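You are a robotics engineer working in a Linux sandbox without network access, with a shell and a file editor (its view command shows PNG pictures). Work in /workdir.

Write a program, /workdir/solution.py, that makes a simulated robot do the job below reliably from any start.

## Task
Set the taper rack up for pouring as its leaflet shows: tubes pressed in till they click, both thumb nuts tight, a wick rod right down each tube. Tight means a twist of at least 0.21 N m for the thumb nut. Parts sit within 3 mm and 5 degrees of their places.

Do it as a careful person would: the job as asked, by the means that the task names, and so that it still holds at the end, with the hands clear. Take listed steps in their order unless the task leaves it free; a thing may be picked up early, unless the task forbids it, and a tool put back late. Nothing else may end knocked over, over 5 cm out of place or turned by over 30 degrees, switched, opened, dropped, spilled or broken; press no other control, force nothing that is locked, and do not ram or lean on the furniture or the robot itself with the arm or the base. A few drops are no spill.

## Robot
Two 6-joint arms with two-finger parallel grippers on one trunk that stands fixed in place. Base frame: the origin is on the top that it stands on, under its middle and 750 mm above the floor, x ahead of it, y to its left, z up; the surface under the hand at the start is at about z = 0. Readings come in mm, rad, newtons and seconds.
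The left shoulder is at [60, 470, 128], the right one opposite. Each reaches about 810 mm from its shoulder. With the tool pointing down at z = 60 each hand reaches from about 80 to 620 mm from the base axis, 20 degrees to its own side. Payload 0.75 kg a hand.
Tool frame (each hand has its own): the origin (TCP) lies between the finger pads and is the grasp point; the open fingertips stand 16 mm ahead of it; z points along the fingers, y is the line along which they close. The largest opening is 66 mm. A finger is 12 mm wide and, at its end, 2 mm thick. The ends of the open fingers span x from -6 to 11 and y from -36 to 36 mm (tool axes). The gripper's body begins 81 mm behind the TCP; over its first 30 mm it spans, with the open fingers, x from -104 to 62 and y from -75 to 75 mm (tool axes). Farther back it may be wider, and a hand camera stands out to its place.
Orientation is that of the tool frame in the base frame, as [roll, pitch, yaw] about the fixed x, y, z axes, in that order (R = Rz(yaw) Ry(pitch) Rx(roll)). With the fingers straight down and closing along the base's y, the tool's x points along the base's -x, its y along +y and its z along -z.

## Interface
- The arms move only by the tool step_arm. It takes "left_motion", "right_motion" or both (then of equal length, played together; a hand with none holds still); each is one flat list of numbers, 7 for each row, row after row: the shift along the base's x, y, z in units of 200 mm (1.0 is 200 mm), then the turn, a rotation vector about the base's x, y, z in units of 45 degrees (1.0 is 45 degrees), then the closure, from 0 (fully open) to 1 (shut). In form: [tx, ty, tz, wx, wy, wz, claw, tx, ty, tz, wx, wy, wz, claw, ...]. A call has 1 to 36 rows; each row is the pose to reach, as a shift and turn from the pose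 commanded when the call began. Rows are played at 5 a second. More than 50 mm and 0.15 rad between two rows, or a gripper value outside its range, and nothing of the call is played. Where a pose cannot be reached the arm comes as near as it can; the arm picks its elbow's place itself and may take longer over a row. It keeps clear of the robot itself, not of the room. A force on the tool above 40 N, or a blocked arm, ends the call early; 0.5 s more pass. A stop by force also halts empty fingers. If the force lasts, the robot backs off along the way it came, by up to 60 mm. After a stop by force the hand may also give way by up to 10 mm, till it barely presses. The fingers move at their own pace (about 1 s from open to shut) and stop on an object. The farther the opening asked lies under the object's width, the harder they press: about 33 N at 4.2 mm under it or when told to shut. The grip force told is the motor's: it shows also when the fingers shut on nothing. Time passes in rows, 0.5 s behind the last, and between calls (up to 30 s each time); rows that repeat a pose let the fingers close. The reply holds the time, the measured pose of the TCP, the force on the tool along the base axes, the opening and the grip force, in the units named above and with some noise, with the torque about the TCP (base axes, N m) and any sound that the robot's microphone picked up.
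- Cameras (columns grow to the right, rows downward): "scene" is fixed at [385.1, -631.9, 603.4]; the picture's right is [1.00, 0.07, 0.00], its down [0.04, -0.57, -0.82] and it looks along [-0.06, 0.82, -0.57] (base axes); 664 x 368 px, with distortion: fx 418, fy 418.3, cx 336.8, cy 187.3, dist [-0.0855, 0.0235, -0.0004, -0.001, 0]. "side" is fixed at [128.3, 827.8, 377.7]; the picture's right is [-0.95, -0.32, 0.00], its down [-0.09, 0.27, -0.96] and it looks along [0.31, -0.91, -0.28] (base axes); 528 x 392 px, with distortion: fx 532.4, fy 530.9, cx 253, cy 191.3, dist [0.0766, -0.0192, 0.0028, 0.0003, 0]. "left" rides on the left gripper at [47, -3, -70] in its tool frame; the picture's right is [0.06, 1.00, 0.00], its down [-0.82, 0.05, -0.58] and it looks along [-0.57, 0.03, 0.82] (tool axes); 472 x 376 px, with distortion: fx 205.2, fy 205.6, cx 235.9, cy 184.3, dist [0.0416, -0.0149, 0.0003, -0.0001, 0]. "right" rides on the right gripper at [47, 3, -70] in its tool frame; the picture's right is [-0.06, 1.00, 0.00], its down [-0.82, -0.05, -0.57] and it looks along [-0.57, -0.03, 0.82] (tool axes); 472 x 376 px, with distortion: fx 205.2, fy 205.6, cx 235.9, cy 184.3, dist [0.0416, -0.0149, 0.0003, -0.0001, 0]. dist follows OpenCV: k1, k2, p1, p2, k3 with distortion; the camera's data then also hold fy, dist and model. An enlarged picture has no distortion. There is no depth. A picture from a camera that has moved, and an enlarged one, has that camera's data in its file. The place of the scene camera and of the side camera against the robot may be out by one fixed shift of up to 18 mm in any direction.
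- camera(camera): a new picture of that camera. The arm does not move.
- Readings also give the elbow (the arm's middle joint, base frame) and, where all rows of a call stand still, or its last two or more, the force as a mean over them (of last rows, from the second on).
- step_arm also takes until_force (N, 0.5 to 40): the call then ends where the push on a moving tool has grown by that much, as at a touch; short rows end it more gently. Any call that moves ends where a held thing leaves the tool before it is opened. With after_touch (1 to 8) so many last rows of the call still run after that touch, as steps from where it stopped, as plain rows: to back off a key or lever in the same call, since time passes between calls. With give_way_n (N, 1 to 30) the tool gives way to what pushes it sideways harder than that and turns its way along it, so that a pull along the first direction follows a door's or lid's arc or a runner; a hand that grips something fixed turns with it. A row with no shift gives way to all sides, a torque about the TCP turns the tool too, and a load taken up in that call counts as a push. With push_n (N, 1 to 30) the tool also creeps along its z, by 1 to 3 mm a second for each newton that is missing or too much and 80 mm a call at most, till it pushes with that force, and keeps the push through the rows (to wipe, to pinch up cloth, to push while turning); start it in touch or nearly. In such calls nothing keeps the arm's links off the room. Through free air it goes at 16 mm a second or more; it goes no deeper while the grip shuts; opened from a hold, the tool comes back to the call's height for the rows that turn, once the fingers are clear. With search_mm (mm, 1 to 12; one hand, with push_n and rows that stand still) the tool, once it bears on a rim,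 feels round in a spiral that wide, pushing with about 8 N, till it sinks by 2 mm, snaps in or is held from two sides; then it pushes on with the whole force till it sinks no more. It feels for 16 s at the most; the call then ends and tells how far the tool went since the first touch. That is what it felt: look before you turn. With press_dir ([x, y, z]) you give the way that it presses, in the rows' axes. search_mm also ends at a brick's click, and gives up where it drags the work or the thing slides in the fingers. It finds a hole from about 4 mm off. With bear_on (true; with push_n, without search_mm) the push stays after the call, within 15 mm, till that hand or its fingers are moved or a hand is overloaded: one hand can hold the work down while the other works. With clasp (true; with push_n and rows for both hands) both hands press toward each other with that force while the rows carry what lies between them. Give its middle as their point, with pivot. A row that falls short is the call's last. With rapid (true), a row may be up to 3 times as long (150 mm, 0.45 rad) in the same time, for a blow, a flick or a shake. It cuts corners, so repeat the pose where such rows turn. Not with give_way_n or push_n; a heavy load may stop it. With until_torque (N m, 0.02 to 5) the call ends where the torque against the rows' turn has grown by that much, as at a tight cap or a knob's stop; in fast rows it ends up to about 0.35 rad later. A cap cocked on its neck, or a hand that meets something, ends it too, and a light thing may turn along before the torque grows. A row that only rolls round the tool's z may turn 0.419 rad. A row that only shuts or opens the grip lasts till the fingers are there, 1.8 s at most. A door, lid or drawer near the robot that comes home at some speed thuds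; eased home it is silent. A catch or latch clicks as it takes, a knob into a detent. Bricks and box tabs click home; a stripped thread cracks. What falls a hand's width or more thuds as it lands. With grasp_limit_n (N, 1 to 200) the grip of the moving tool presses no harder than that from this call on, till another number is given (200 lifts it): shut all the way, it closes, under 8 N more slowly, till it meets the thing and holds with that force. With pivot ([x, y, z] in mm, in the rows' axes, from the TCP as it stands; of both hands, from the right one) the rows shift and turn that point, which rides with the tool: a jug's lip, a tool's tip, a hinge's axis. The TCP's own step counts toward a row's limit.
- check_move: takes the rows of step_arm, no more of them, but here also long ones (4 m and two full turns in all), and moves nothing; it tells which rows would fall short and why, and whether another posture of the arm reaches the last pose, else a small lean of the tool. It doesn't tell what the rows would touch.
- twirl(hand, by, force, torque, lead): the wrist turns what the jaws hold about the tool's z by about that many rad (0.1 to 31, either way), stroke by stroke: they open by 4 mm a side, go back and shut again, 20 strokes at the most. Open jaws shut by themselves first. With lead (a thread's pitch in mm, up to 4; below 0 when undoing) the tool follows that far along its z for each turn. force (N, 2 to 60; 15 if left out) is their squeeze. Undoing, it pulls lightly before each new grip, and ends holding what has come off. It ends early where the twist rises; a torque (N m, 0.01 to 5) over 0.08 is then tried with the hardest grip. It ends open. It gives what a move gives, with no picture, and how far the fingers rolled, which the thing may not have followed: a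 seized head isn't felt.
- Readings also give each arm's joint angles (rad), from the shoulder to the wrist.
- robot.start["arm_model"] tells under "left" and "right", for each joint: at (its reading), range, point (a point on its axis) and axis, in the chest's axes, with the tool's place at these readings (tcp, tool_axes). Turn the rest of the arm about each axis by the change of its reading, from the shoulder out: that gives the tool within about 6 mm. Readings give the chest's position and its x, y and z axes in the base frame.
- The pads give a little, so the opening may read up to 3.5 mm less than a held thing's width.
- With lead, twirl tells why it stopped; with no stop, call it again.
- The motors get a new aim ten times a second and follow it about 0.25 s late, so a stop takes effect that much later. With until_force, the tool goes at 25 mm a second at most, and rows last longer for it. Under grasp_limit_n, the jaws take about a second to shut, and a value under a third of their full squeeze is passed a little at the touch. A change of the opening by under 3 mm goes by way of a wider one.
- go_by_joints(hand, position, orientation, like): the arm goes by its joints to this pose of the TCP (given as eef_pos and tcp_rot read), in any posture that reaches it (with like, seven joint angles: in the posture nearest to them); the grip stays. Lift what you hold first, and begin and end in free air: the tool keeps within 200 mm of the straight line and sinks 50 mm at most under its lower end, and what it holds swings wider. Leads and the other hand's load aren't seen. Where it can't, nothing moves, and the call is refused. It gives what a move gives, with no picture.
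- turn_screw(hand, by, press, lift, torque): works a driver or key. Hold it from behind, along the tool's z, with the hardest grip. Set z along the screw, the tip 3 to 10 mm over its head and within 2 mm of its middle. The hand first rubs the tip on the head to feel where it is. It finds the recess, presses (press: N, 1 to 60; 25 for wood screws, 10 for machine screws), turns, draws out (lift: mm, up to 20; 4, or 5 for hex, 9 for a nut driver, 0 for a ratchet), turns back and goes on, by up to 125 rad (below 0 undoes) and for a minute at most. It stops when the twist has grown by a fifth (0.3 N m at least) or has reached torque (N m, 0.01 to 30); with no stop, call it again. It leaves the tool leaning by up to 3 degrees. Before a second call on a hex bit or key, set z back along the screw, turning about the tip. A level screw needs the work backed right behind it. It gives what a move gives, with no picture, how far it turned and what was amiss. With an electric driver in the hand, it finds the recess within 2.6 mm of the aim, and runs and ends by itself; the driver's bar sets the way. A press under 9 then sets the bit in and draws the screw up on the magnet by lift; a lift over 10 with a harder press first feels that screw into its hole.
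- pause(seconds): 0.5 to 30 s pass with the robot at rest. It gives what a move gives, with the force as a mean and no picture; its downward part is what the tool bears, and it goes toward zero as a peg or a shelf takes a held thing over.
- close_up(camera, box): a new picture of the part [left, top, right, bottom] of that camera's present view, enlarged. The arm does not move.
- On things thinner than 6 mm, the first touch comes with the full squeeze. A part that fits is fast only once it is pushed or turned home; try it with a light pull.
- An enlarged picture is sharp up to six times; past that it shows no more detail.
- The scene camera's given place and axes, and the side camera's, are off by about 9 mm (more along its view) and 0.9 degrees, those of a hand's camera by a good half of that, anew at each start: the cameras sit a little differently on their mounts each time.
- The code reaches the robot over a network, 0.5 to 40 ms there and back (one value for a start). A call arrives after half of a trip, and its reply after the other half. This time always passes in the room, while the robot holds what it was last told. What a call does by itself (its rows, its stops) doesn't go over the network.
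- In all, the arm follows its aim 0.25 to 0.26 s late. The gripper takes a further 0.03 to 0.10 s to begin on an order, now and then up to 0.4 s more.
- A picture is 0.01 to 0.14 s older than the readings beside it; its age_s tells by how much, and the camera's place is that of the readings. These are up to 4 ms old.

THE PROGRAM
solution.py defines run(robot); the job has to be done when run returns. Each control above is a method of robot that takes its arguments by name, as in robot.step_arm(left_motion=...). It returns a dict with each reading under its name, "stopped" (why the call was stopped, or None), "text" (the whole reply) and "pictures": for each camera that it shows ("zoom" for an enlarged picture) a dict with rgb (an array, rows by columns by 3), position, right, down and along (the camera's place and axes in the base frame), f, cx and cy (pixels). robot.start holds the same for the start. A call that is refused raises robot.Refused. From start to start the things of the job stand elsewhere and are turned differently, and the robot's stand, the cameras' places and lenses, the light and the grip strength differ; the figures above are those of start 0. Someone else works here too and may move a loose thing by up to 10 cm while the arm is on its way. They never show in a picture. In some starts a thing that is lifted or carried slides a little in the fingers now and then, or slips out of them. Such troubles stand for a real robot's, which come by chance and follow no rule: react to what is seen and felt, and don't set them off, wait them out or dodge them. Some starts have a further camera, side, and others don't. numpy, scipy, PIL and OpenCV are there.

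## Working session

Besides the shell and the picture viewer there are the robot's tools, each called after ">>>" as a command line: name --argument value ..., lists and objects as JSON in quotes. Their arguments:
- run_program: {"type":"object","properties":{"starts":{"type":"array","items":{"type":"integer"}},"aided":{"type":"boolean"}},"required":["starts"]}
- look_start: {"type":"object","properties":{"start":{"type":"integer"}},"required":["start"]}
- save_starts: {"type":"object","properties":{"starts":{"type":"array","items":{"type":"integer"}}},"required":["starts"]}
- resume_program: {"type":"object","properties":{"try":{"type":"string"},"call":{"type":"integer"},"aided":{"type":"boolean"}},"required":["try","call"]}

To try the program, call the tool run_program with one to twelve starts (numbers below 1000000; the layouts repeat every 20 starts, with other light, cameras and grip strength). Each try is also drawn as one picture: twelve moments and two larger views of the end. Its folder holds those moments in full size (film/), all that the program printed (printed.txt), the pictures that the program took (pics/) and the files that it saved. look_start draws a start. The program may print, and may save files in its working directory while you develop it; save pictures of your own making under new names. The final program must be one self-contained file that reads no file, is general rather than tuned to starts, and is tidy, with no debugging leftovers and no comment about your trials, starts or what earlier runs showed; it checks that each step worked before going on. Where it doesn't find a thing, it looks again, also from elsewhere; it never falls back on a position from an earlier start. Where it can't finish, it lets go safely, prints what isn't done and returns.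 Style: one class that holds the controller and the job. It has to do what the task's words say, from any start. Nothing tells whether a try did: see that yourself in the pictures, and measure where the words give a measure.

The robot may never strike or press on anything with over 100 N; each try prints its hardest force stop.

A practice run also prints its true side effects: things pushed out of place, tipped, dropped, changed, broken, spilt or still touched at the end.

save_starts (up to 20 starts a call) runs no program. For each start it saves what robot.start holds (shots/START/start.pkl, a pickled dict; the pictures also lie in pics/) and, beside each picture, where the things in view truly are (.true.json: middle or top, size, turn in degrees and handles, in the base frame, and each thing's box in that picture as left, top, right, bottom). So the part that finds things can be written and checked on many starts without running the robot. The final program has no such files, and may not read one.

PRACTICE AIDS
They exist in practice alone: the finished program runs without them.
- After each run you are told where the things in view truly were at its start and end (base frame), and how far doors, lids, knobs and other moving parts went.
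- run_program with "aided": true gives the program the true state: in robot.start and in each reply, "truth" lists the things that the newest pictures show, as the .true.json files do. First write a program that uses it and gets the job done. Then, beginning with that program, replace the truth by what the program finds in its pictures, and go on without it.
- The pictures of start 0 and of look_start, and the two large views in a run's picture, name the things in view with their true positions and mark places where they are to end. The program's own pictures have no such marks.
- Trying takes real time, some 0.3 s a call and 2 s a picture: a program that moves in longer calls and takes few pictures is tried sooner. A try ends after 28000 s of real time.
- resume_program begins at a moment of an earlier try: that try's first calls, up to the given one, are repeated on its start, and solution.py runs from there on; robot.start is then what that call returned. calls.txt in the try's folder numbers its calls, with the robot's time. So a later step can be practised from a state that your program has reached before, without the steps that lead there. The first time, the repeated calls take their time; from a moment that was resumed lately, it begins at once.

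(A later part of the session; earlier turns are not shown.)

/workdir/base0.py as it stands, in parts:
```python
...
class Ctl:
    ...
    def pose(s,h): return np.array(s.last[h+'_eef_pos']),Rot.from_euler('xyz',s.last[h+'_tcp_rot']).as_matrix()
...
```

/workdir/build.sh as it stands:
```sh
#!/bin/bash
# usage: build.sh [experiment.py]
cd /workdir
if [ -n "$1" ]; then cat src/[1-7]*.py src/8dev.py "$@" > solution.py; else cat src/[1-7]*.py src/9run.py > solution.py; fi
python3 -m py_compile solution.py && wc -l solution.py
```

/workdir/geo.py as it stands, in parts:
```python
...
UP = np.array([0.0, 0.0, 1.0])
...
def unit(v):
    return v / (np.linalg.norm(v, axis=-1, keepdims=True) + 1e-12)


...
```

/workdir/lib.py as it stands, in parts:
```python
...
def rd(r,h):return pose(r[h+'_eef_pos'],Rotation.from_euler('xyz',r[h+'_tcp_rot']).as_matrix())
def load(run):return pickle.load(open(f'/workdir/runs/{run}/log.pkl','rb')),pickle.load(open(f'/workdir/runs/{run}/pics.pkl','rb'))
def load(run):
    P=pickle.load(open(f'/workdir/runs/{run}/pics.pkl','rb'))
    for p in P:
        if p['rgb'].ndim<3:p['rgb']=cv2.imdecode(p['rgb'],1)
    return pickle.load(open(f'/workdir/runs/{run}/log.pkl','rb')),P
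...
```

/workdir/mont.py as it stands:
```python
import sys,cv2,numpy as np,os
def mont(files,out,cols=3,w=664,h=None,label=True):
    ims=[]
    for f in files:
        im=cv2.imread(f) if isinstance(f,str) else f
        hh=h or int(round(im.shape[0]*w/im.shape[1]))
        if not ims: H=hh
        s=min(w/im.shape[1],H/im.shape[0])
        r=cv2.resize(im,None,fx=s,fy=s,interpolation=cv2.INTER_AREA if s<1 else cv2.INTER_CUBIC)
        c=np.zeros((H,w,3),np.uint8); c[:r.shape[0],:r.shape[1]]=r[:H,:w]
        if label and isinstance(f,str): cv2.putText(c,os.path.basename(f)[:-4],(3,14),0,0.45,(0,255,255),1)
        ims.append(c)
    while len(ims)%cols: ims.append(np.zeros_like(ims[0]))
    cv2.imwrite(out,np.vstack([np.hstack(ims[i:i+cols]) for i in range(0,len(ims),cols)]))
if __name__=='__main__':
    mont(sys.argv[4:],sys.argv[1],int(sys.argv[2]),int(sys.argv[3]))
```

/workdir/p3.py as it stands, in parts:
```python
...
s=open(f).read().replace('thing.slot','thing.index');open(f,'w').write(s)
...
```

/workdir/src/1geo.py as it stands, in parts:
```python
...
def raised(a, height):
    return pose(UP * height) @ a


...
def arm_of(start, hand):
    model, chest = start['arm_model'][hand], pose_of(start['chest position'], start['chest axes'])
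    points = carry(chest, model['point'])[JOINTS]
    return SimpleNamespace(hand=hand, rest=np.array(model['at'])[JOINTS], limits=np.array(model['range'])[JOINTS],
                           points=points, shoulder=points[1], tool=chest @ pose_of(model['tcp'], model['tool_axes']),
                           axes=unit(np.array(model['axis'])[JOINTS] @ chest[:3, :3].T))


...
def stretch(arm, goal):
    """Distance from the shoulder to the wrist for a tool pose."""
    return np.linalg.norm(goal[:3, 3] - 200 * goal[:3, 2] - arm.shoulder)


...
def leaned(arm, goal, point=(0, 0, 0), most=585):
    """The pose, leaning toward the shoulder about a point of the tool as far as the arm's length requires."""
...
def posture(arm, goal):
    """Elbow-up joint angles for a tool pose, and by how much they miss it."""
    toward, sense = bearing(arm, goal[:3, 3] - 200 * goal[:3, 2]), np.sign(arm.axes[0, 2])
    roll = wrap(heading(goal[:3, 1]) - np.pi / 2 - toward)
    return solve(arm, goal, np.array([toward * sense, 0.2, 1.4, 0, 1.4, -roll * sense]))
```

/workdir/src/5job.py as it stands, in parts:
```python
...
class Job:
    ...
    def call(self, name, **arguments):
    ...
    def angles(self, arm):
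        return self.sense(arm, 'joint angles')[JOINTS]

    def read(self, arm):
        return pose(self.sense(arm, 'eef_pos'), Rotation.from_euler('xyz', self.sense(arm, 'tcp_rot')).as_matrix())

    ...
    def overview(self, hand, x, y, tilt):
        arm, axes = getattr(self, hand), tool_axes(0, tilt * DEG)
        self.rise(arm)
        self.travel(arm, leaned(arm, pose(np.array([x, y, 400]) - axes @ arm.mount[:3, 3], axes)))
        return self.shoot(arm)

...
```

>>> run_program --starts '[29,101,102,103,104,106,108,110,113,115,117,118]'

```text
start 29: the program ran to its end; ended at 61 s after 49 calls; force stops 0; side effects: none; picture: runs/033_start29/film.png
truly, at the start (base frame, mm): rack base middle [316.0, 46.0, 59.0], turned 23.0 degrees; wick rod middle [420.0, -139.0, 71.0], turned 121.0 degrees; wick rod middle [392.0, -91.0, 71.0], turned 121.0 degrees; wick rod middle [344.0, -117.0, 71.0], turned 121.0 degrees; wick rod middle [371.0, -166.0, 71.0], turned 121.0 degrees; pouring trough middle [125.0, 207.0, 10.0], turned 170.0 degrees; mould tube middle [430.0, 360.0, 59.0], turned 119.0 degrees; mould tube middle [402.0, 408.0, 59.0], turned 119.0 degrees; mould tube middle [353.0, 381.0, 59.0], turned 119.0 degrees; mould tube middle [381.0, 332.0, 59.0], turned 119.0 degrees; thumb nut middle [166.0, 325.0, 8.0], turned 113.0 degrees; thumb nut middle [138.0, 63.0, 8.0], turned 30.0 degrees; tube block middle [391.0, 370.0, 11.0], turned -61.0 degrees; rod block middle [382.0, -128.0, 20.0], turned -59.0 degrees; taper rack leaflet middle [581.0, 40.0, 133.0], turned -93.0 degrees; lantern post middle [360.0, -330.0, 69.0], turned -90.0 degrees
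truly, at the end (base frame, mm): rack base middle [316.0, 46.0, 59.0], turned 23.0 degrees; wick rod middle [420.0, -139.0, 71.0], turned 121.0 degrees; wick rod middle [392.0, -91.0, 71.0], turned 121.0 degrees; wick rod middle [344.0, -117.0, 71.0], turned 121.0 degrees; wick rod middle [371.0, -166.0, 71.0], turned 121.0 degrees; pouring trough middle [125.0, 207.0, 10.0], turned 170.0 degrees; mould tube middle [430.0, 360.0, 59.0], turned 119.0 degrees; mould tube middle [402.0, 408.0, 59.0], turned 119.0 degrees; mould tube middle [353.0, 381.0, 59.0], turned 119.0 degrees; mould tube middle [381.0, 332.0, 59.0], turned 119.0 degrees; thumb nut middle [166.0, 325.0, 8.0], turned 113.0 degrees; thumb nut middle [138.0, 63.0, 8.0], turned 30.0 degrees; tube block middle [391.0, 370.0, 11.0], turned -61.0 degrees; lantern post middle [420.0, -330.0, 69.0], turned -90.0 degrees; lantern post middle [420.0, -390.0, 69.0], turned -90.0 degrees; lantern post middle [360.0, -330.0, 69.0], turned -90.0 degrees
ok | wall 82 clock 61 | latched | 0 | drops {('tube', 1): (2, 0.55), ('nut', 2): (1, 0.51), ('rod', 4): (0, 0.75), ('trough', 1): (0, 0.65)} | Trying again: the arm does not get where it should. | Trying again: the arm does not get where it should. | Giving up: the arm does not get where it should. | Trying again: the arm does not get where it should. | Trying again: the arm does not get where it should. | The hands are not parked: the arm does not get where it should. | Not done: 4 tubes to click in, 1 trough to put on, 2 nuts to tighten, 4 rods to put in.

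start 101: the program ran to its end; ended at 1053 s after 542 calls; force stops 0; side effects: none; picture: runs/033_start101/film.png
truly, at the start (base frame, mm): rack base middle [418.0, 41.0, 59.0], turned -58.0 degrees; wick rod middle [405.0, -206.0, 71.0], turned 128.0 degrees; wick rod middle [371.0, -162.0, 71.0], turned 128.0 degrees; wick rod middle [326.0, -194.0, 71.0], turned 128.0 degrees; wick rod middle [360.0, -240.0, 71.0], turned 128.0 degrees; pouring trough middle [169.0, 44.0, 10.0], turned -119.0 degrees; mould tube middle [314.0, 288.0, 59.0], turned 71.0 degrees; mould tube middle [333.0, 341.0, 59.0], turned 71.0 degrees; mould tube middle [280.0, 359.0, 59.0], turned 71.0 degrees; mould tube middle [262.0, 306.0, 59.0], turned 71.0 degrees; thumb nut middle [182.0, 214.0, 8.0], turned 33.0 degrees; thumb nut middle [204.0, -134.0, 8.0], turned -142.0 degrees; tube block middle [297.0, 323.0, 11.0], turned -109.0 degrees; rod block middle [366.0, -200.0, 20.0], turned -52.0 degrees; taper rack leaflet middle [640.0, 67.0, 133.0], turned -91.0 degrees; lantern post middle [410.0, -380.0, 69.0], turned -90.0 degrees
truly, at the end (base frame, mm): rack base middle [384.0, 22.0, 59.0], turned -77.0 degrees; wick rod middle [405.0, -206.0, 71.0], turned 128.0 degrees; wick rod middle [371.0, -162.0, 71.0], turned 128.0 degrees; wick rod middle [326.0, -194.0, 71.0], turned 128.0 degrees; wick rod middle [360.0, -240.0, 71.0], turned 128.0 degrees; pouring trough middle [304.0, 31.0, 66.0], turned -47.0 degrees; mould tube middle [370.0, 81.0, 57.0], turned 56.0 degrees; mould tube middle [379.0, 42.0, 57.0], turned 74.0 degrees; mould tube middle [398.0, -36.0, 57.0], turned 52.0 degrees; mould tube middle [388.0, 3.0, 58.0], turned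 55.0 degrees; thumb nut middle [182.0, 214.0, 8.0], turned 33.0 degrees; thumb nut middle [204.0, -134.0, 8.0], turned -142.0 degrees; lantern post middle [410.0, -380.0, 69.0], turned -90.0 degrees; lantern post middle [410.0, -440.0, 69.0], turned -90.0 degrees; lantern roof middle [295.0, -420.0, 32.0], turned -85.0 degrees; lantern post middle [470.0, -380.0, 69.0], turned -90.0 degrees
ok | wall 1034 clock 1054 | latched | 3 | drops {('tube', 4): (0, 0.91), ('nut', 2): (3, 0.89), ('rod', 4): (0, 0.97), ('trough', 1): (3, 0.53)} | forced drop tube [313. 285. 133.] | Trying again: the tube has left the fingers. | forced drop trough [377.  26. 181.] | Trying again: the trough has left the fingers. | Trying again: the trough is no longer where it was seen. | Trying again: the trough is no longer where it was seen. | Trying again: the trough is not to be seen. | Trying again: the trough is not to be seen. | Trying again: the trough is not to be seen. | Trying again: the trough is no longer where it was seen. | Giving up: the trough is not to be seen. | Not done: 1 tubes to click in, 1 trough to put on, 2 nuts to tighten, 4 rods to put in.

start 102: the program ran to its end; ended at 995 s after 492 calls; force stops 0; side effects: none; picture: runs/033_start102/film.png
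truly, at the start (base frame, mm): rack base middle [360.0, 52.0, 59.0], turned -77.0 degrees; wick rod middle [476.0, -222.0, 71.0], turned 90.0 degrees; wick rod middle [476.0, -166.0, 71.0], turned 90.0 degrees; wick rod middle [421.0, -164.0, 71.0], turned 90.0 degrees; wick rod middle [420.0, -221.0, 71.0], turned 90.0 degrees; pouring trough middle [159.0, 161.0, 10.0], turned 112.0 degrees; mould tube middle [465.0, 306.0, 59.0], turned 95.0 degrees; mould tube middle [461.0, 361.0, 59.0], turned 95.0 degrees; mould tube middle [405.0, 357.0, 59.0], turned 95.0 degrees; mould tube middle [409.0, 301.0, 59.0], turned 95.0 degrees; thumb nut middle [265.0, 188.0, 8.0], turned -164.0 degrees; thumb nut middle [227.0, -1.0, 8.0], turned -90.0 degrees; tube block middle [435.0, 331.0, 11.0], turned -85.0 degrees; rod block middle [449.0, -193.0, 20.0], turned -90.0 degrees; taper rack leaflet middle [631.0, 34.0, 133.0], turned -86.0 degrees; lantern post middle [410.0, -380.0, 69.0], turned -90.0 degrees
truly, at the end (base frame, mm): rack base middle [360.0, 52.0, 59.0], turned -77.0 degrees; wick rod middle [476.0, -222.0, 71.0], turned 90.0 degrees; wick rod middle [476.0, -166.0, 71.0], turned 90.0 degrees; wick rod middle [421.0, -164.0, 71.0], turned 90.0 degrees; wick rod middle [420.0, -221.0, 71.0], turned 90.0 degrees; pouring trough middle [250.0, 122.0, 19.0], turned 131.0 degrees; mould tube middle [346.0, 110.0, 57.0], turned 75.0 degrees; mould tube middle [355.0, 71.0, 57.0], turned 76.0 degrees; mould tube middle [373.0, -7.0, 57.0], turned 54.0 degrees; mould tube middle [364.0, 32.0, 57.0], turned 62.0 degrees; thumb nut middle [265.0, 188.0, 8.0], turned -164.0 degrees; thumb nut middle [227.0, -1.0, 8.0], turned -90.0 degrees; lantern post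 middle [410.0, -380.0, 69.0], turned -90.0 degrees; lantern post middle [410.0, -440.0, 69.0], turned -90.0 degrees; lantern roof middle [295.0, -420.0, 32.0], turned -85.0 degrees; lantern post middle [470.0, -380.0, 69.0], turned -90.0 degrees
ok | wall 931 clock 995 | latched | 4 | drops {('tube', 2): (0, 0.49), ('nut', 2): (1, 0.94), ('rod', 3): (3, 0.86), ('trough', 1): (2, 0.4)} | forced drop tube [411. 296. 115.] | forced drop trough [230.  89. 193.] | Trying again: the trough has left the fingers. | Trying again: the trough is not to be seen. | Trying again: the arm does not get where it should. | Trying again: the arm does not get where it should. | Trying again: the trough is no longer where it was seen. | Trying again: the arm does not get where it should. | Trying again: the arm does not get where it should. | Giving up: the arm does not get where it should. | Trying again: the arm does not get where it should. | Not done: 1 trough to put on, 2 nuts to tighten, 4 rods to put in.

start 103: the program ran to its end; ended at 1134 s after 658 calls; force stops 0; side effects: none; picture: runs/033_start103/film.png
truly, at the start (base frame, mm): rack base middle [391.0, 61.0, 59.0], turned 92.0 degrees; wick rod middle [420.0, -216.0, 71.0], turned 57.0 degrees; wick rod middle [451.0, -170.0, 71.0], turned 57.0 degrees; wick rod middle [406.0, -138.0, 71.0], turned 57.0 degrees; wick rod middle [374.0, -184.0, 71.0], turned 57.0 degrees; pouring trough middle [194.0, 89.0, 10.0], turned -123.0 degrees; mould tube middle [477.0, 280.0, 59.0], turned 92.0 degrees; mould tube middle [475.0, 336.0, 59.0], turned 92.0 degrees; mould tube middle [419.0, 334.0, 59.0], turned 92.0 degrees; mould tube middle [421.0, 278.0, 59.0], turned 92.0 degrees; thumb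 nut middle [228.0, 299.0, 8.0], turned -120.0 degrees; thumb nut middle [189.0, -73.0, 8.0], turned 116.0 degrees; rod block middle [413.0, -177.0, 20.0], turned -123.0 degrees; tube block middle [448.0, 307.0, 11.0], turned -88.0 degrees; taper rack leaflet middle [637.0, 56.0, 133.0], turned -92.0 degrees; lantern post middle [410.0, -380.0, 69.0], turned -90.0 degrees
truly, at the end (base frame, mm): rack base middle [391.0, 61.0, 59.0], turned 92.0 degrees; wick rod middle [420.0, -216.0, 71.0], turned 57.0 degrees; wick rod middle [451.0, -170.0, 71.0], turned 57.0 degrees; wick rod middle [406.0, -138.0, 71.0], turned 57.0 degrees; wick rod middle [374.0, -184.0, 71.0], turned 57.0 degrees; pouring trough middle [194.0, 89.0, 10.0], turned -123.0 degrees; mould tube middle [390.0, 81.0, 57.0], turned 46.0 degrees; mould tube middle [389.0, 121.0, 57.0], turned 68.0 degrees; mould tube middle [372.0, 336.0, 25.0], turned 93.0 degrees; mould tube middle [392.0, 41.0, 57.0], turned 78.0 degrees; thumb nut middle [228.0, 299.0, 8.0], turned -120.0 degrees; thumb nut middle [189.0, -73.0, 8.0], turned 116.0 degrees; lantern post middle [410.0, -380.0, 69.0], turned -90.0 degrees; lantern post middle [410.0, -440.0, 69.0], turned -90.0 degrees; lantern roof middle [295.0, -420.0, 32.0], turned -85.0 degrees; lantern post middle [470.0, -380.0, 69.0], turned -90.0 degrees
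ok | wall 1056 clock 1134 | latched | 3 | drops {('tube', 3): (0, 0.63), ('nut', 2): (0, 0.35), ('rod', 3): (2, 0.83)} | Trying again: the tube has left the fingers. | Trying again: the tube is no longer where it was seen. | Trying again: the tube is no longer where it was seen. | Trying again: the tube is no longer where it was seen. | Trying again: the tube is no longer where it was seen. | forced drop tube [422. 268. 121.] | Trying again: the tube has left the fingers. | Trying again: the tube is no longer where it was seen. | Trying again: the tube is no longer where it was seen. | Trying again: the tube is no longer where it was seen. | Trying again: the tube is no longer where it was seen. | Trying again: the tube is no longer where it was seen. | Trying again: the tube is no longer where it was seen. | Trying again: the tube is no longer where it was seen. | Trying again: the tube is no longer where it was seen. | Trying again: a tube that stands loose does not click in. | Trying again: a tube that stands loose does not click in. | Giving up: a tube that stands loose does not click in. | Not done: 1 tubes to click in, 1 trough to put on, 2 nuts to tighten, 4 rods to put in.

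start 104: the program ran to its end; ended at 1551 s after 901 calls; force stops 1, the hardest at 49 N; side effects: none; picture: runs/033_start104/film.png
truly, at the start (base frame, mm): rack base middle [395.0, 77.0, 59.0], turned -99.0 degrees; wick rod middle [453.0, -185.0, 71.0], turned 94.0 degrees; wick rod middle [449.0, -129.0, 71.0], turned 94.0 degrees; wick rod middle [395.0, -130.0, 71.0], turned 94.0 degrees; wick rod middle [397.0, -187.0, 71.0], turned 94.0 degrees; pouring trough middle [186.0, 133.0, 10.0], turned -160.0 degrees; mould tube middle [433.0, 270.0, 59.0], turned 98.0 degrees; mould tube middle [425.0, 325.0, 59.0], turned 98.0 degrees; mould tube middle [370.0, 318.0, 59.0], turned 98.0 degrees; mould tube middle [377.0, 262.0, 59.0], turned 98.0 degrees; thumb nut middle [176.0, 245.0, 8.0], turned 85.0 degrees; thumb nut middle [268.0, -126.0, 8.0], turned -3.0 degrees; rod block middle [424.0, -158.0, 20.0], turned -86.0 degrees; tube block middle [401.0, 294.0, 11.0], turned -82.0 degrees; taper rack leaflet middle [612.0, -33.0, 133.0], turned -92.0 degrees; lantern post middle [410.0, -380.0, 69.0], turned -90.0 degrees
truly, at the end (base frame, mm): rack base middle [395.0, 77.0, 59.0], turned -99.0 degrees; wick rod middle [381.0, -87.0, 9.0], turned 0.0 degrees; wick rod middle [392.0, 56.0, 75.0], turned 130.0 degrees; wick rod middle [398.0, 96.0, 75.0], turned 130.0 degrees; wick rod middle [386.0, 17.0, 75.0], turned 143.0 degrees; pouring trough middle [395.0, 76.0, 108.0], turned -99.0 degrees; mould tube middle [404.0, 136.0, 57.0], turned 44.0 degrees; mould tube middle [398.0, 96.0, 57.0], turned 61.0 degrees; mould tube middle [386.0, 17.0, 57.0], turned 69.0 degrees; mould tube middle [392.0, 57.0, 57.0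], turned 58.0 degrees; thumb nut middle [413.0, 190.0, 114.0], turned -179.0 degrees; thumb nut middle [377.0, -37.0, 114.0], turned -134.0 degrees; lantern post middle [410.0, -380.0, 69.0], turned -90.0 degrees; lantern post middle [410.0, -440.0, 69.0], turned -90.0 degrees; lantern roof middle [295.0, -420.0, 32.0], turned -85.0 degrees; lantern post middle [470.0, -380.0, 69.0], turned -90.0 degrees
ok | wall 1524 clock 1551 | latched | 3 | drops {('tube', 2): (2, 0.33), ('nut', 1): (2, 0.52), ('rod', 3): (3, 0.54), ('trough', 1): (2, 0.58)} | forced drop tube [388. 203. 245.] | Trying again: the tube has left the fingers. | forced drop trough [301.  87. 190.] | Trying again: the trough has left the fingers. | forced drop nut [295. 196. 202.] | Trying again: the nut has left the fingers. | twist [0.38] None | twist [0.38] None | forced drop rod [363.  26. 275.] | Trying again: the rod has left the fingers. | Trying again: the rod is no longer where it was seen. | Trying again: the rod is no longer where it was seen. | Trying again: the rod is no longer where it was seen. | Trying again: the rod is no longer where it was seen. | Trying again: the rod is no longer where it was seen. | Trying again: the rod is no longer where it was seen. | Trying again: the rod is no longer where it was seen. | Trying again: the rod is no longer where it was seen. | Trying again: the hand met something in its way. | Trying again: the rod has left the fingers. | Trying again: a tube that stands loose does not click in. | Trying again: a tube that stands loose does not click in. | Giving up: a tube that stands loose does not click in. | Not done: 1 tubes to click in.

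start 106: the program ran to its end; ended at 1399 s after 818 calls; force stops 0; side effects: none; picture: runs/033_start106/film.png
truly, at the start (base frame, mm): rack base middle [416.0, 80.0, 59.0], turned -78.0 degrees; wick rod middle [488.0, -212.0, 71.0], turned 96.0 degrees; wick rod middle [482.0, -156.0, 71.0], turned 96.0 degrees; wick rod middle [427.0, -160.0, 71.0], turned 96.0 degrees; wick rod middle [432.0, -216.0, 71.0], turned 96.0 degrees; pouring trough middle [295.0, 164.0, 10.0], turned -84.0 degrees; mould tube middle [453.0, 275.0, 59.0], turned 66.0 degrees; mould tube middle [476.0, 326.0, 59.0], turned 66.0 degrees; mould tube middle [425.0, 350.0, 59.0], turned 66.0 degrees; mould tube middle [402.0, 299.0, 59.0], turned 66.0 degrees; thumb nut middle [188.0, 216.0, 8.0], turned -32.0 degrees; thumb nut middle [349.0, -170.0, 8.0], turned -128.0 degrees; rod block middle [458.0, -186.0, 20.0], turned -84.0 degrees; tube block middle [439.0, 312.0, 11.0], turned -114.0 degrees; lantern post middle [410.0, -380.0, 69.0], turned -90.0 degrees; taper rack leaflet middle [624.0, 182.0, 133.0], turned -91.0 degrees
truly, at the end (base frame, mm): rack base middle [383.0, 71.0, 59.0], turned -93.0 degrees; wick rod middle [382.0, 50.0, 75.0], turned 108.0 degrees; wick rod middle [380.0, 11.0, 75.0], turned 98.0 degrees; wick rod middle [384.0, 90.0, 75.0], turned 153.0 degrees; wick rod middle [386.0, 131.0, 75.0], turned -109.0 degrees; pouring trough middle [383.0, 70.0, 108.0], turned -93.0 degrees; mould tube middle [384.0, 91.0, 57.0], turned 68.0 degrees; mould tube middle [387.0, 131.0, 57.0], turned -1.0 degrees; mould tube middle [382.0, 51.0, 57.0], turned 11.0 degrees; mould tube middle [380.0, 11.0, 57.0], turned 26.0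 degrees; thumb nut middle [390.0, 185.0, 114.0], turned -73.0 degrees; thumb nut middle [376.0, -44.0, 114.0], turned 93.0 degrees; lantern post middle [410.0, -380.0, 69.0], turned -90.0 degrees; lantern post middle [410.0, -440.0, 69.0], turned -90.0 degrees; lantern roof middle [295.0, -420.0, 32.0], turned -85.0 degrees; lantern post middle [470.0, -380.0, 69.0], turned -90.0 degrees
ok | wall 1438 clock 1399 | latched | 4 | drops {('tube', 1): (2, 0.91), ('nut', 1): (3, 0.39), ('rod', 1): (1, 0.85)} | forced drop tube [387.  35. 233.] | Trying again: the tube has left the fingers. | forced drop nut [403. 179. 175.] | Trying again: the nut has left the fingers. | Trying again: the nut is no longer on its stud. | Trying again: the nut has left the fingers. | twist [0.34] None | twist [0.38] None | forced drop rod [ 431. -217.  261.] | Trying again: the rod has left the fingers. | The rack is set up.

start 108: the program ran to its end; ended at 1385 s after 821 calls; force stops 0; side effects: none; picture: runs/033_start108/film.png
truly, at the start (base frame, mm): rack base middle [384.0, 80.0, 59.0], turned -93.0 degrees; wick rod middle [463.0, -214.0, 71.0], turned 99.0 degrees; wick rod middle [455.0, -158.0, 71.0], turned 99.0 degrees; wick rod middle [401.0, -165.0, 71.0], turned 99.0 degrees; wick rod middle [407.0, -220.0, 71.0], turned 99.0 degrees; pouring trough middle [224.0, 75.0, 10.0], turned -130.0 degrees; mould tube middle [431.0, 294.0, 59.0], turned 73.0 degrees; mould tube middle [447.0, 347.0, 59.0], turned 73.0 degrees; mould tube middle [394.0, 364.0, 59.0], turned 73.0 degrees; mould tube middle [377.0, 311.0, 59.0], turned 73.0 degrees; thumb nut middle [214.0, 266.0, 8.0], turned 80.0 degrees; thumb nut middle [301.0, -182.0,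 8.0], turned 162.0 degrees; rod block middle [432.0, -189.0, 20.0], turned -81.0 degrees; tube block middle [412.0, 329.0, 11.0], turned -107.0 degrees; taper rack leaflet middle [642.0, 24.0, 133.0], turned -91.0 degrees; lantern post middle [410.0, -380.0, 69.0], turned -90.0 degrees
truly, at the end (base frame, mm): rack base middle [384.0, 80.0, 59.0], turned -93.0 degrees; wick rod middle [480.0, 160.0, 6.0], turned -2.0 degrees; wick rod middle [383.0, 60.0, 75.0], turned 94.0 degrees; wick rod middle [385.0, 101.0, 75.0], turned 136.0 degrees; wick rod middle [387.0, 140.0, 75.0], turned 148.0 degrees; pouring trough middle [383.0, 80.0, 108.0], turned -94.0 degrees; mould tube middle [387.0, 140.0, 57.0], turned 33.0 degrees; mould tube middle [385.0, 100.0, 57.0], turned 61.0 degrees; mould tube middle [380.0, 20.0, 57.0], turned 64.0 degrees; mould tube middle [382.0, 60.0, 57.0], turned 27.0 degrees; thumb nut middle [391.0, 195.0, 114.0], turned -81.0 degrees; thumb nut middle [377.0, -34.0, 114.0], turned 77.0 degrees; lantern post middle [410.0, -380.0, 69.0], turned -90.0 degrees; lantern post middle [410.0, -440.0, 69.0], turned -90.0 degrees; lantern roof middle [295.0, -420.0, 32.0], turned -85.0 degrees; lantern post middle [470.0, -380.0, 69.0], turned -90.0 degrees
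ok | wall 1430 clock 1385 | latched | 4 | drops {('tube', 2): (0, 0.72), ('nut', 2): (1, 0.97), ('rod', 3): (3, 0.5), ('trough', 1): (2, 0.33)} | forced drop tube [383. 310. 125.] | Trying again: the tube has left the fingers. | forced drop trough [282.  64. 182.] | Trying again: the trough has left the fingers. | twist [0.38] None | forced drop nut [ 312. -180.  176.] | Trying again: the nut has left the fingers. | Trying again: the nut is not between the fingers. | twist [0.38] None | forced drop rod [367.  15. 277.] | Trying again: the rod has left the fingers. | Trying again: the fingers met something on the way down. | Trying again: the fingers met something on the way down. | Trying again: the fingers met something on the way down. | Trying again: the fingers met something on the way down. | Trying again: the fingers met something on the way down. | Trying again: the fingers met something on the way down. | Trying again: the fingers met something on the way down. | Giving up: the fingers met something on the way down. | Not done: 1 rods to put in.

start 110: the program ran to its end; ended at 764 s after 401 calls; force stops 0; side effects: none; picture: runs/033_start110/film.png
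truly, at the start (base frame, mm): rack base middle [399.0, 64.0, 59.0], turned 115.0 degrees; wick rod middle [363.0, -224.0, 71.0], turned 73.0 degrees; wick rod middle [380.0, -171.0, 71.0], turned 73.0 degrees; wick rod middle [328.0, -153.0, 71.0], turned 73.0 degrees; wick rod middle [310.0, -206.0, 71.0], turned 73.0 degrees; pouring trough middle [270.0, 70.0, 10.0], turned -90.0 degrees; mould tube middle [338.0, 295.0, 59.0], turned 60.0 degrees; mould tube middle [366.0, 343.0, 59.0], turned 60.0 degrees; mould tube middle [318.0, 372.0, 59.0], turned 60.0 degrees; mould tube middle [290.0, 324.0, 59.0], turned 60.0 degrees; thumb nut middle [209.0, 289.0, 8.0], turned -18.0 degrees; thumb nut middle [178.0, 57.0, 8.0], turned 65.0 degrees; rod block middle [345.0, -189.0, 20.0], turned -107.0 degrees; taper rack leaflet middle [606.0, 22.0, 133.0], turned -91.0 degrees; tube block middle [328.0, 334.0, 11.0], turned -120.0 degrees; lantern post middle [410.0, -380.0, 69.0], turned -90.0 degrees
truly, at the end (base frame, mm): rack base middle [366.0, 49.0, 59.0], turned 98.0 degrees; wick rod middle [363.0, -224.0, 71.0], turned 73.0 degrees; wick rod middle [380.0, -171.0, 71.0], turned 73.0 degrees; wick rod middle [328.0, -153.0, 71.0], turned 73.0 degrees; wick rod middle [310.0, -206.0, 71.0], turned 73.0 degrees; pouring trough middle [272.0, 62.0, 69.0], turned -25.0 degrees; mould tube middle [357.0, 108.0, 57.0], turned 31.0 degrees; mould tube middle [363.0, 69.0, 57.0], turned -1.0 degrees; mould tube middle [369.0, 29.0, 57.0], turned 23.0 degrees; mould tube middle [375.0, -10.0, 57.0], turned 7.0 degrees; thumb nut middle [209.0, 289.0, 8.0], turned -18.0 degrees; thumb nut middle [178.0, 57.0, 8.0], turned 65.0 degrees; lantern post middle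 [410.0, -380.0, 69.0], turned -90.0 degrees; lantern post middle [410.0, -440.0, 69.0], turned -90.0 degrees; lantern roof middle [295.0, -420.0, 32.0], turned -85.0 degrees; lantern post middle [470.0, -380.0, 69.0], turned -90.0 degrees
ok | wall 748 clock 764 | latched | 4 | drops {('tube', 2): (0, 0.44), ('nut', 1): (0, 0.63), ('rod', 2): (1, 0.84), ('trough', 1): (2, 0.81)} | forced drop tube [324. 373. 111.] | forced drop trough [355.  59. 177.] | Trying again: the trough has left the fingers. | Trying again: the arm does not get where it should. | Trying again: the trough is not to be seen. | Trying again: the robot refused a call: it found no way there; nothing moved. | Trying again: the robot refused a call: it found no way there; nothing moved. | Trying again: the robot refused a call: it found no way there; nothing moved. | Trying again: the robot refused a call: it found no way there; nothing moved. | Giving up: the robot refused a call: it found no way there; nothing moved. | The hands are not parked: the robot refused a call: it found no way there; nothing moved. | Not done: 1 trough to put on, 2 nuts to tighten, 4 rods to put in.

start 113: the program ran to its end; ended at 841 s after 433 calls; force stops 0; side effects: none; picture: runs/033_start113/film.png
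truly, at the start (base frame, mm): rack base middle [345.0, 87.0, 59.0], turned 0.0 degrees; wick rod middle [295.0, -188.0, 71.0], turned 59.0 degrees; wick rod middle [324.0, -140.0, 71.0], turned 59.0 degrees; wick rod middle [279.0, -110.0, 71.0], turned 59.0 degrees; wick rod middle [248.0, -158.0, 71.0], turned 59.0 degrees; pouring trough middle [120.0, 80.0, 10.0], turned 77.0 degrees; mould tube middle [390.0, 225.0, 59.0], turned 68.0 degrees; mould tube middle [411.0, 276.0, 59.0], turned 68.0 degrees; mould tube middle [359.0, 298.0, 59.0], turned 68.0 degrees; mould tube middle [338.0, 246.0, 59.0], turned 68.0 degrees; thumb nut middle [224.0, 344.0, 8.0], turned 37.0 degrees; thumb nut middle [252.0, 17.0, 8.0], turned -74.0 degrees; rod block middle [287.0, -149.0, 20.0], turned -121.0 degrees; tube block middle [374.0, 261.0, 11.0], turned -112.0 degrees; taper rack leaflet middle [589.0, 120.0, 133.0], turned -90.0 degrees; lantern post middle [360.0, -330.0, 69.0], turned -90.0 degrees
truly, at the end (base frame, mm): rack base middle [342.0, 105.0, 59.0], turned 8.0 degrees; wick rod middle [295.0, -188.0, 71.0], turned 59.0 degrees; wick rod middle [324.0, -140.0, 71.0], turned 59.0 degrees; wick rod middle [279.0, -110.0, 71.0], turned 59.0 degrees; wick rod middle [248.0, -158.0, 71.0], turned 59.0 degrees; pouring trough middle [341.0, 105.0, 108.0], turned -172.0 degrees; mould tube middle [322.0, 102.0, 57.0], turned 162.0 degrees; mould tube middle [283.0, 97.0, 57.0], turned 78.0 degrees; mould tube middle [401.0, 114.0, 57.0], turned 81.0 degrees; mould tube middle [362.0, 108.0, 57.0], turned 97.0 degrees; thumb nut middle [228.0, 89.0, 114.0], turned -90.0 degrees; thumb nut middle [49.0, 359.0, 14.0], turned -79.0 degrees; lantern post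 middle [360.0, -390.0, 69.0], turned -90.0 degrees; lantern post middle [360.0, -330.0, 69.0], turned -90.0 degrees; lantern post middle [420.0, -390.0, 69.0], turned -90.0 degrees; lantern post middle [420.0, -330.0, 69.0], turned -90.0 degrees
ok | wall 874 clock 841 | latched | 4 | drops {('tube', 3): (2, 0.44), ('nut', 2): (3, 0.84), ('rod', 1): (2, 0.65), ('trough', 1): (0, 0.36)} | forced drop tube [368. 171. 240.] | Trying again: the tube has left the fingers. | Trying again: the trough is no longer where it was seen. | forced drop trough [138. 169.  37.] | Trying again: the trough has left the fingers. | twist [0.38] None | forced drop nut [241. 246. 194.] | Trying again: the nut has left the fingers. | Trying again: the arm does not get where it should. | Trying again: the arm does not get where it should. | Trying again: the arm does not get where it should. | Trying again: the arm does not get where it should. | Trying again: the arm does not get where it should. | Trying again: the arm does not get where it should. | Giving up: the arm does not get where it should. | Not done: 1 nuts to tighten, 4 rods to put in.

start 115: the program ran to its end; ended at 1263 s after 745 calls; force stops 1, the hardest at 48 N; side effects: none; picture: runs/033_start115/film.png
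truly, at the start (base frame, mm): rack base middle [403.0, 176.0, 59.0], turned 105.0 degrees; wick rod middle [417.0, -82.0, 71.0], turned 105.0 degrees; wick rod middle [403.0, -28.0, 71.0], turned 105.0 degrees; wick rod middle [350.0, -40.0, 71.0], turned 105.0 degrees; wick rod middle [363.0, -95.0, 71.0], turned 105.0 degrees; pouring trough middle [152.0, 239.0, 10.0], turned -93.0 degrees; mould tube middle [475.0, 374.0, 59.0], turned 77.0 degrees; mould tube middle [487.0, 428.0, 59.0], turned 77.0 degrees; mould tube middle [433.0, 440.0, 59.0], turned 77.0 degrees; mould tube middle [421.0, 386.0, 59.0], turned 77.0 degrees; thumb nut middle [246.0, 422.0, 8.0], turned 129.0 degrees; thumb nut middle [227.0, 10.0, 8.0], turned -153.0 degrees; lantern post middle [410.0, -340.0, 69.0], turned -90.0 degrees; lantern base middle [380.0, -510.0, 14.0], turned -90.0 degrees; lantern post middle [470.0, -340.0, 69.0], turned -90.0 degrees; lantern post middle [410.0, -280.0, 69.0], turned -90.0 degrees
truly, at the end (base frame, mm): rack base middle [378.0, 178.0, 59.0], turned 94.0 degrees; wick rod middle [315.0, 184.0, 6.0], turned -1.0 degrees; wick rod middle [377.0, 198.0, 75.0], turned 133.0 degrees; wick rod middle [374.0, 237.0, 75.0], turned 135.0 degrees; wick rod middle [380.0, 158.0, 75.0], turned 80.0 degrees; pouring trough middle [379.0, 178.0, 108.0], turned -86.0 degrees; mould tube middle [374.0, 238.0, 57.0], turned 25.0 degrees; mould tube middle [377.0, 198.0, 57.0], turned -8.0 degrees; mould tube middle [382.0, 118.0, 57.0], turned -47.0 degrees; mould tube middle [380.0, 158.0, 57.0], turned 26.0 degrees; thumb nut middle [371.0, 293.0, 114.0], turned 121.0 degrees; thumb nut middle [386.0, 63.0, 114.0], turned -99.0 degrees; lantern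 post middle [410.0, -340.0, 69.0], turned -90.0 degrees; lantern post middle [410.0, -280.0, 69.0], turned -90.0 degrees; lantern roof middle [295.0, -320.0, 32.0], turned -85.0 degrees; lantern post middle [470.0, -340.0, 69.0], turned -90.0 degrees
ok | wall 1405 clock 1263 | latched | 4 | drops {('tube', 1): (2, 0.66), ('nut', 2): (2, 0.89), ('rod', 4): (3, 0.54)} | forced drop tube [440. 227. 242.] | Trying again: the tube has left the fingers. | twist [0.38] None | forced drop nut [379.  60. 196.] | Trying again: the nut has left the fingers. | Trying again: the nut is no longer where it was seen. | twist [0.38] None | forced drop rod [348. 160. 279.] | Trying again: the rod has left the fingers. | Trying again: the hand met something in its way. | Trying again: the fingers met something on the way down. | Trying again: the fingers met something on the way down. | Trying again: the fingers met something on the way down. | Trying again: the fingers met something on the way down. | Trying again: the hand met something in its way. | Giving up: the hand met something in its way. | Not done: 1 rods to put in.

start 117: the program ran to its end; ended at 1331 s after 814 calls; force stops 0; side effects: none; picture: runs/033_start117/film.png
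truly, at the start (base frame, mm): rack base middle [393.0, 67.0, 59.0], turned -109.0 degrees; wick rod middle [420.0, -193.0, 71.0], turned 102.0 degrees; wick rod middle [409.0, -138.0, 71.0], turned 102.0 degrees; wick rod middle [355.0, -148.0, 71.0], turned 102.0 degrees; wick rod middle [365.0, -203.0, 71.0], turned 102.0 degrees; pouring trough middle [269.0, 81.0, 10.0], turned -88.0 degrees; mould tube middle [313.0, 276.0, 59.0], turned 64.0 degrees; mould tube middle [338.0, 326.0, 59.0], turned 64.0 degrees; mould tube middle [287.0, 351.0, 59.0], turned 64.0 degrees; mould tube middle [263.0, 301.0, 59.0], turned 64.0 degrees; thumb nut middle [152.0, 143.0, 8.0], turned -48.0 degrees; thumb nut middle [131.0, -63.0, 8.0], turned -75.0 degrees; tube block middle [300.0, 313.0, 11.0], turned -116.0 degrees; rod block middle [388.0, -171.0, 20.0], turned -78.0 degrees; taper rack leaflet middle [623.0, -38.0, 133.0], turned -95.0 degrees; lantern post middle [410.0, -380.0, 69.0], turned -90.0 degrees
truly, at the end (base frame, mm): rack base middle [393.0, 67.0, 59.0], turned -109.0 degrees; wick rod middle [400.0, 86.0, 75.0], turned 162.0 degrees; wick rod middle [386.0, 48.0, 75.0], turned 130.0 degrees; wick rod middle [374.0, 10.0, 75.0], turned 77.0 degrees; wick rod middle [412.0, 123.0, 75.0], turned 93.0 degrees; pouring trough middle [393.0, 67.0, 108.0], turned -109.0 degrees; mould tube middle [399.0, 86.0, 57.0], turned -112.0 degrees; mould tube middle [412.0, 124.0, 57.0], turned 6.0 degrees; mould tube middle [374.0, 10.0, 57.0], turned 65.0 degrees; mould tube middle [387.0, 48.0, 57.0], turned 23.0 degrees; thumb nut middle [430.0, 176.0, 114.0], turned -19.0 degrees; thumb nut middle [356.0, -42.0, 114.0], turned 164.0 degrees; lantern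 post middle [410.0, -380.0, 69.0], turned -90.0 degrees; lantern post middle [410.0, -440.0, 69.0], turned -90.0 degrees; lantern roof middle [295.0, -420.0, 32.0], turned -85.0 degrees; tube block middle [300.0, 313.0, 11.0], turned -116.0 degrees
ok | wall 1354 clock 1331 | latched | 4 | drops {('tube', 3): (1, 0.58), ('nut', 1): (3, 0.94), ('rod', 2): (2, 0.33), ('trough', 1): (1, 0.62)} | forced drop tube [317. 273. 197.] | Trying again: the tube has left the fingers. | forced drop trough [272.  77. 134.] | Trying again: the trough has left the fingers. | forced drop nut [430. 177. 150.] | Trying again: the nut has left the fingers. | Trying again: the hand met something in its way. | twist [0.32] None | Trying again: the nut does not go on its stud. | twist [0.34] None | forced drop rod [359. -98. 270.] | Trying again: the rod has left the fingers. | Trying again: the fingers met something on the way down. | The rack is set up.

start 118: the program ran to its end; ended at 1016 s after 549 calls; force stops 0; side effects: none; picture: runs/033_start118/film.png
truly, at the start (base frame, mm): rack base middle [342.0, 112.0, 59.0], turned -82.0 degrees; wick rod middle [437.0, -128.0, 71.0], turned 93.0 degrees; wick rod middle [434.0, -72.0, 71.0], turned 93.0 degrees; wick rod middle [379.0, -73.0, 71.0], turned 93.0 degrees; wick rod middle [381.0, -129.0, 71.0], turned 93.0 degrees; pouring trough middle [145.0, -23.0, 10.0], turned 100.0 degrees; mould tube middle [412.0, 333.0, 59.0], turned 90.0 degrees; mould tube middle [412.0, 389.0, 59.0], turned 90.0 degrees; mould tube middle [356.0, 389.0, 59.0], turned 90.0 degrees; mould tube middle [356.0, 333.0, 59.0], turned 90.0 degrees; thumb nut middle [204.0, 221.0, 8.0], turned -168.0 degrees; thumb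 nut middle [232.0, 32.0, 8.0], turned 103.0 degrees; rod block middle [408.0, -101.0, 20.0], turned -87.0 degrees; tube block middle [384.0, 361.0, 11.0], turned -90.0 degrees; taper rack leaflet middle [579.0, 139.0, 133.0], turned -89.0 degrees; lantern post middle [360.0, -330.0, 69.0], turned -90.0 degrees
truly, at the end (base frame, mm): rack base middle [315.0, 114.0, 59.0], turned -94.0 degrees; wick rod middle [437.0, -128.0, 71.0], turned 93.0 degrees; wick rod middle [434.0, -72.0, 71.0], turned 93.0 degrees; wick rod middle [379.0, -73.0, 71.0], turned 93.0 degrees; wick rod middle [381.0, -129.0, 71.0], turned 93.0 degrees; pouring trough middle [145.0, -23.0, 10.0], turned 100.0 degrees; mould tube middle [317.0, 134.0, 57.0], turned 59.0 degrees; mould tube middle [215.0, 189.0, 11.0], turned 152.0 degrees; mould tube middle [320.0, 174.0, 57.0], turned 138.0 degrees; mould tube middle [314.0, 94.0, 57.0], turned 46.0 degrees; thumb nut middle [204.0, 221.0, 8.0], turned -168.0 degrees; thumb nut middle [232.0, 32.0, 8.0], turned 103.0 degrees; lantern post middle [360.0, -390.0, 69.0], turned -90.0 degrees; lantern post middle [360.0, -330.0, 69.0], turned -90.0 degrees; lantern post middle [420.0, -390.0, 69.0], turned -90.0 degrees; lantern post middle [420.0, -330.0, 69.0], turned -90.0 degrees
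ok | wall 969 clock 1016 | latched | 0 | drops {('tube', 4): (2, 0.98), ('nut', 2): (3, 0.69), ('rod', 2): (3, 0.78)} | forced drop tube [324. 178. 238.] | Trying again: the tube has left the fingers. | Trying again: the fingers met something on the way down. | Trying again: the tube has left the fingers. | Trying again: a tube that stands loose does not click in. | Trying again: a tube that stands loose does not click in. | Giving up: a tube that stands loose does not click in. | Not done: 4 tubes to click in, 1 trough to put on, 2 nuts to tighten, 4 rods to put in.
```

```bash
cd /workdir && export OMP_NUM_THREADS=1 OPENBLAS_NUM_THREADS=1; python3 -c "
from lib import *
for l in pickle.load(open('runs/033_start29/log.pkl','rb'))[:12]:
    if l['name']=='go_by_joints':
        r=l['r'];print(l['n'],l['name'],{k:np.round(v,2) if k!='hand' else v for k,v in l['kw'].items()},r['right_eef_pos'],r['right_joint angles'],r['stopped'])
r=pickle.load(open('runs/033_start29/log.pkl','rb'))[0]['r'];a=arm_of(r,'right');T=rd(r,'right');print(stretch(a,T),a.points,a.tool)
for most in (585,570,550,520):
  g=leaned(a,raised(T,8),16*UP,most);print(stretch(a,g),posture(a,g))
"
```

```text
1 go_by_joints {'hand': 'right', 'position': array([288.23,  -5.8 , 233.67]), 'orientation': array([ 2.99,  0.08, -3.14]), 'like': array([1.11, 0.47, 0.  , 0.89, 0.  , 1.61, 1.11])} [293.1, 3.6, 233.2] [1.114, 0.927, 0.0, 0.033, 0.002, 2.15, 1.108] None
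10 go_by_joints {'hand': 'right', 'position': array([291.74,   0.73, 240.44]), 'orientation': array([2.92, 0.11, 3.13]), 'like': array([1.11, 0.45, 0.  , 0.92, 0.  , 1.53, 1.11])} [293.2, 3.7, 232.9] [1.114, 0.929, 0.0, 0.03, 0.002, 2.15, 1.108] None
606.0029908140323 [[  60.19 -470.08   80.1 ]
 [  60.19 -470.08  128.1 ]
 [ 178.59 -229.33  275.  ]
 [ 254.93  -74.2   375.5 ]
 [ 293.1     3.42  425.7 ]
 [ 291.3     0.02  321.1 ]] [[ -1.    -0.01  -0.02 289.8 ]
 [ -0.     1.    -0.03  -2.98]
 [  0.02  -0.03  -1.   226.1 ]
 [  0.     0.     0.     1.  ]]
583.576361937106 (array([1.11, 0.56, 0.74, 0.  , 1.74, 1.11]), np.float64(4.951763068738759e-05))
569.7873702065696 (array([1.11, 0.47, 0.89, 0.  , 1.61, 1.11]), np.float64(0.00012657860884829718))
548.4803470623549 (array([1.11, 0.37, 1.07, 0.  , 1.42, 1.11]), np.float64(0.000677196463338165))
519.1536168958936 (array([1.11, 0.25, 1.28, 0.  , 1.19, 1.11]), np.float64(0.00015378196233608205))
```

```bash
cd /workdir && cat > x_e.py <<'EOF'
def experiment(s):
    a=s.right
    for d in (50,90,150,250):
        here=s.read(a);goal=pose(unit((a.shoulder-here[:3,3])*(1,1,0))*d+20*UP)@here
        r=s.call('go_by_joints',hand='right',position=goal[:3,3].tolist(),orientation=Rotation.from_matrix(goal[:3,:3]).as_euler('xyz').tolist(),like=np.insert(posture(a,goal)[0],2,0).tolist())
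        print('go',d,goal[:3,3],stretch(a,goal),r['right_eef_pos'],r['right_joint angles'],r['text'][:200])
        if s.angles(a)[2]>.5:break
    s.overview('right',130,-130,0);print('then',s.angles(a))
EOF
./build.sh x_e.py
```

```text
2109 solution.py
```

>>> run_program --starts '[29]'

```text
start 29: the program ran to its end; ended at 9 s after 6 calls; force stops 0; side effects: none; picture: runs/034_start29/film.png
truly, at the start (base frame, mm): rack base middle [316.0, 46.0, 59.0], turned 23.0 degrees; wick rod middle [420.0, -139.0, 71.0], turned 121.0 degrees; wick rod middle [392.0, -91.0, 71.0], turned 121.0 degrees; wick rod middle [344.0, -117.0, 71.0], turned 121.0 degrees; wick rod middle [371.0, -166.0, 71.0], turned 121.0 degrees; pouring trough middle [125.0, 207.0, 10.0], turned 170.0 degrees; mould tube middle [430.0, 360.0, 59.0], turned 119.0 degrees; mould tube middle [402.0, 408.0, 59.0], turned 119.0 degrees; mould tube middle [353.0, 381.0, 59.0], turned 119.0 degrees; mould tube middle [381.0, 332.0, 59.0], turned 119.0 degrees; thumb nut middle [166.0, 325.0, 8.0], turned 113.0 degrees; thumb nut middle [138.0, 63.0, 8.0], turned 30.0 degrees; tube block middle [391.0, 370.0, 11.0], turned -61.0 degrees; rod block middle [382.0, -128.0, 20.0], turned -59.0 degrees; taper rack leaflet middle [581.0, 40.0, 133.0], turned -93.0 degrees; lantern post middle [360.0, -330.0, 69.0], turned -90.0 degrees
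truly, at the end (base frame, mm): rack base middle [316.0, 46.0, 59.0], turned 23.0 degrees; wick rod middle [420.0, -139.0, 71.0], turned 121.0 degrees; wick rod middle [392.0, -91.0, 71.0], turned 121.0 degrees; wick rod middle [344.0, -117.0, 71.0], turned 121.0 degrees; wick rod middle [371.0, -166.0, 71.0], turned 121.0 degrees; pouring trough middle [125.0, 207.0, 10.0], turned 170.0 degrees; mould tube middle [430.0, 360.0, 59.0], turned 119.0 degrees; mould tube middle [402.0, 408.0, 59.0], turned 119.0 degrees; mould tube middle [353.0, 381.0, 59.0], turned 119.0 degrees; mould tube middle [381.0, 332.0, 59.0], turned 119.0 degrees; thumb nut middle [166.0, 325.0, 8.0], turned 113.0 degrees; thumb nut middle [138.0, 63.0, 8.0], turned 30.0 degrees; tube block middle [391.0, 370.0, 11.0], turned -61.0 degrees; rod block middle [382.0, -128.0, 20.0], turned -59.0 degrees; taper rack leaflet middle [581.0, 40.0, 133.0], turned -93.0 degrees; lantern post middle [360.0, -330.0, 69.0], turned -90.0 degrees
RuntimeError('the arm does not get where it should') | wall 10 clock 9 | latched | 0 | go 50 [267.66 -47.68 245.9 ] 573.8123448594931 [286.7, -9.4, 235.8] [1.114, 0.911, 0.0, 0.056, 0.002, 2.21, 1.108] clock: 1.5 | left_eef_pos: [379.2, 295.6, 239.7] | left_tcp_rot: [3.136, -0.012, 3.14] | left_ft_force: [1.8, -0.2, 1.2] | left_moment: [0.07, 0.07, 0.0] | left_finger_gap: 66.1 | left_gripper_force: 0.0 | left_joi | go 90 [246.99 -90.16 255.8 ] 540.9041606804863 [286.7, -9.4, 235.8] [1.114, 0.911, 0.0, 0.056, 0.002, 2.21, 1.108] clock: 2.5 | left_eef_pos: [379.1, 295.6, 239.7] | left_tcp_rot: [3.136, -0.012, 3.14] | left_ft_force: [0.8, 0.5, 1.4] | left_moment: [0.06, -0.01, 0.03] | left_finger_gap: 66.1 | left_gripper_force: 0.0 | left_jo | go 150 [ 220.51 -144.01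  255.8 ] 494.4951007578024 [286.7, -9.4, 235.8] [1.114, 0.911, 0.0, 0.054, 0.002, 2.211, 1.108] clock: 3.5 | left_eef_pos: [379.1, 295.6, 239.6] | left_tcp_rot: [3.136, -0.012, 3.14] | left_ft_force: [0.3, -1.5, 1.0] | left_moment: [0.06, 0.05, -0.02] | left_finger_gap: 66.1 | left_gripper_force: 0.0 | left_j | go 250 [ 176.39 -233.75  255.8 ] 424.7809954083973 [286.7, -9.4, 235.8] [1.114, 0.911, 0.0, 0.054, 0.002, 2.211, 1.108] clock: 4.7 | left_eef_pos: [379.1, 295.6, 239.6] | left_tcp_rot: [3.136, -0.012, 3.14] | left_ft_force: [0.2, 0.2, 0.2] | left_moment: [0.04, 0.03, -0.01] | left_finger_gap: 66.1 | left_gripper_force: 0.0 | left_jo | Traceback (most recent call last): | RuntimeError: the arm does not get where it should
```

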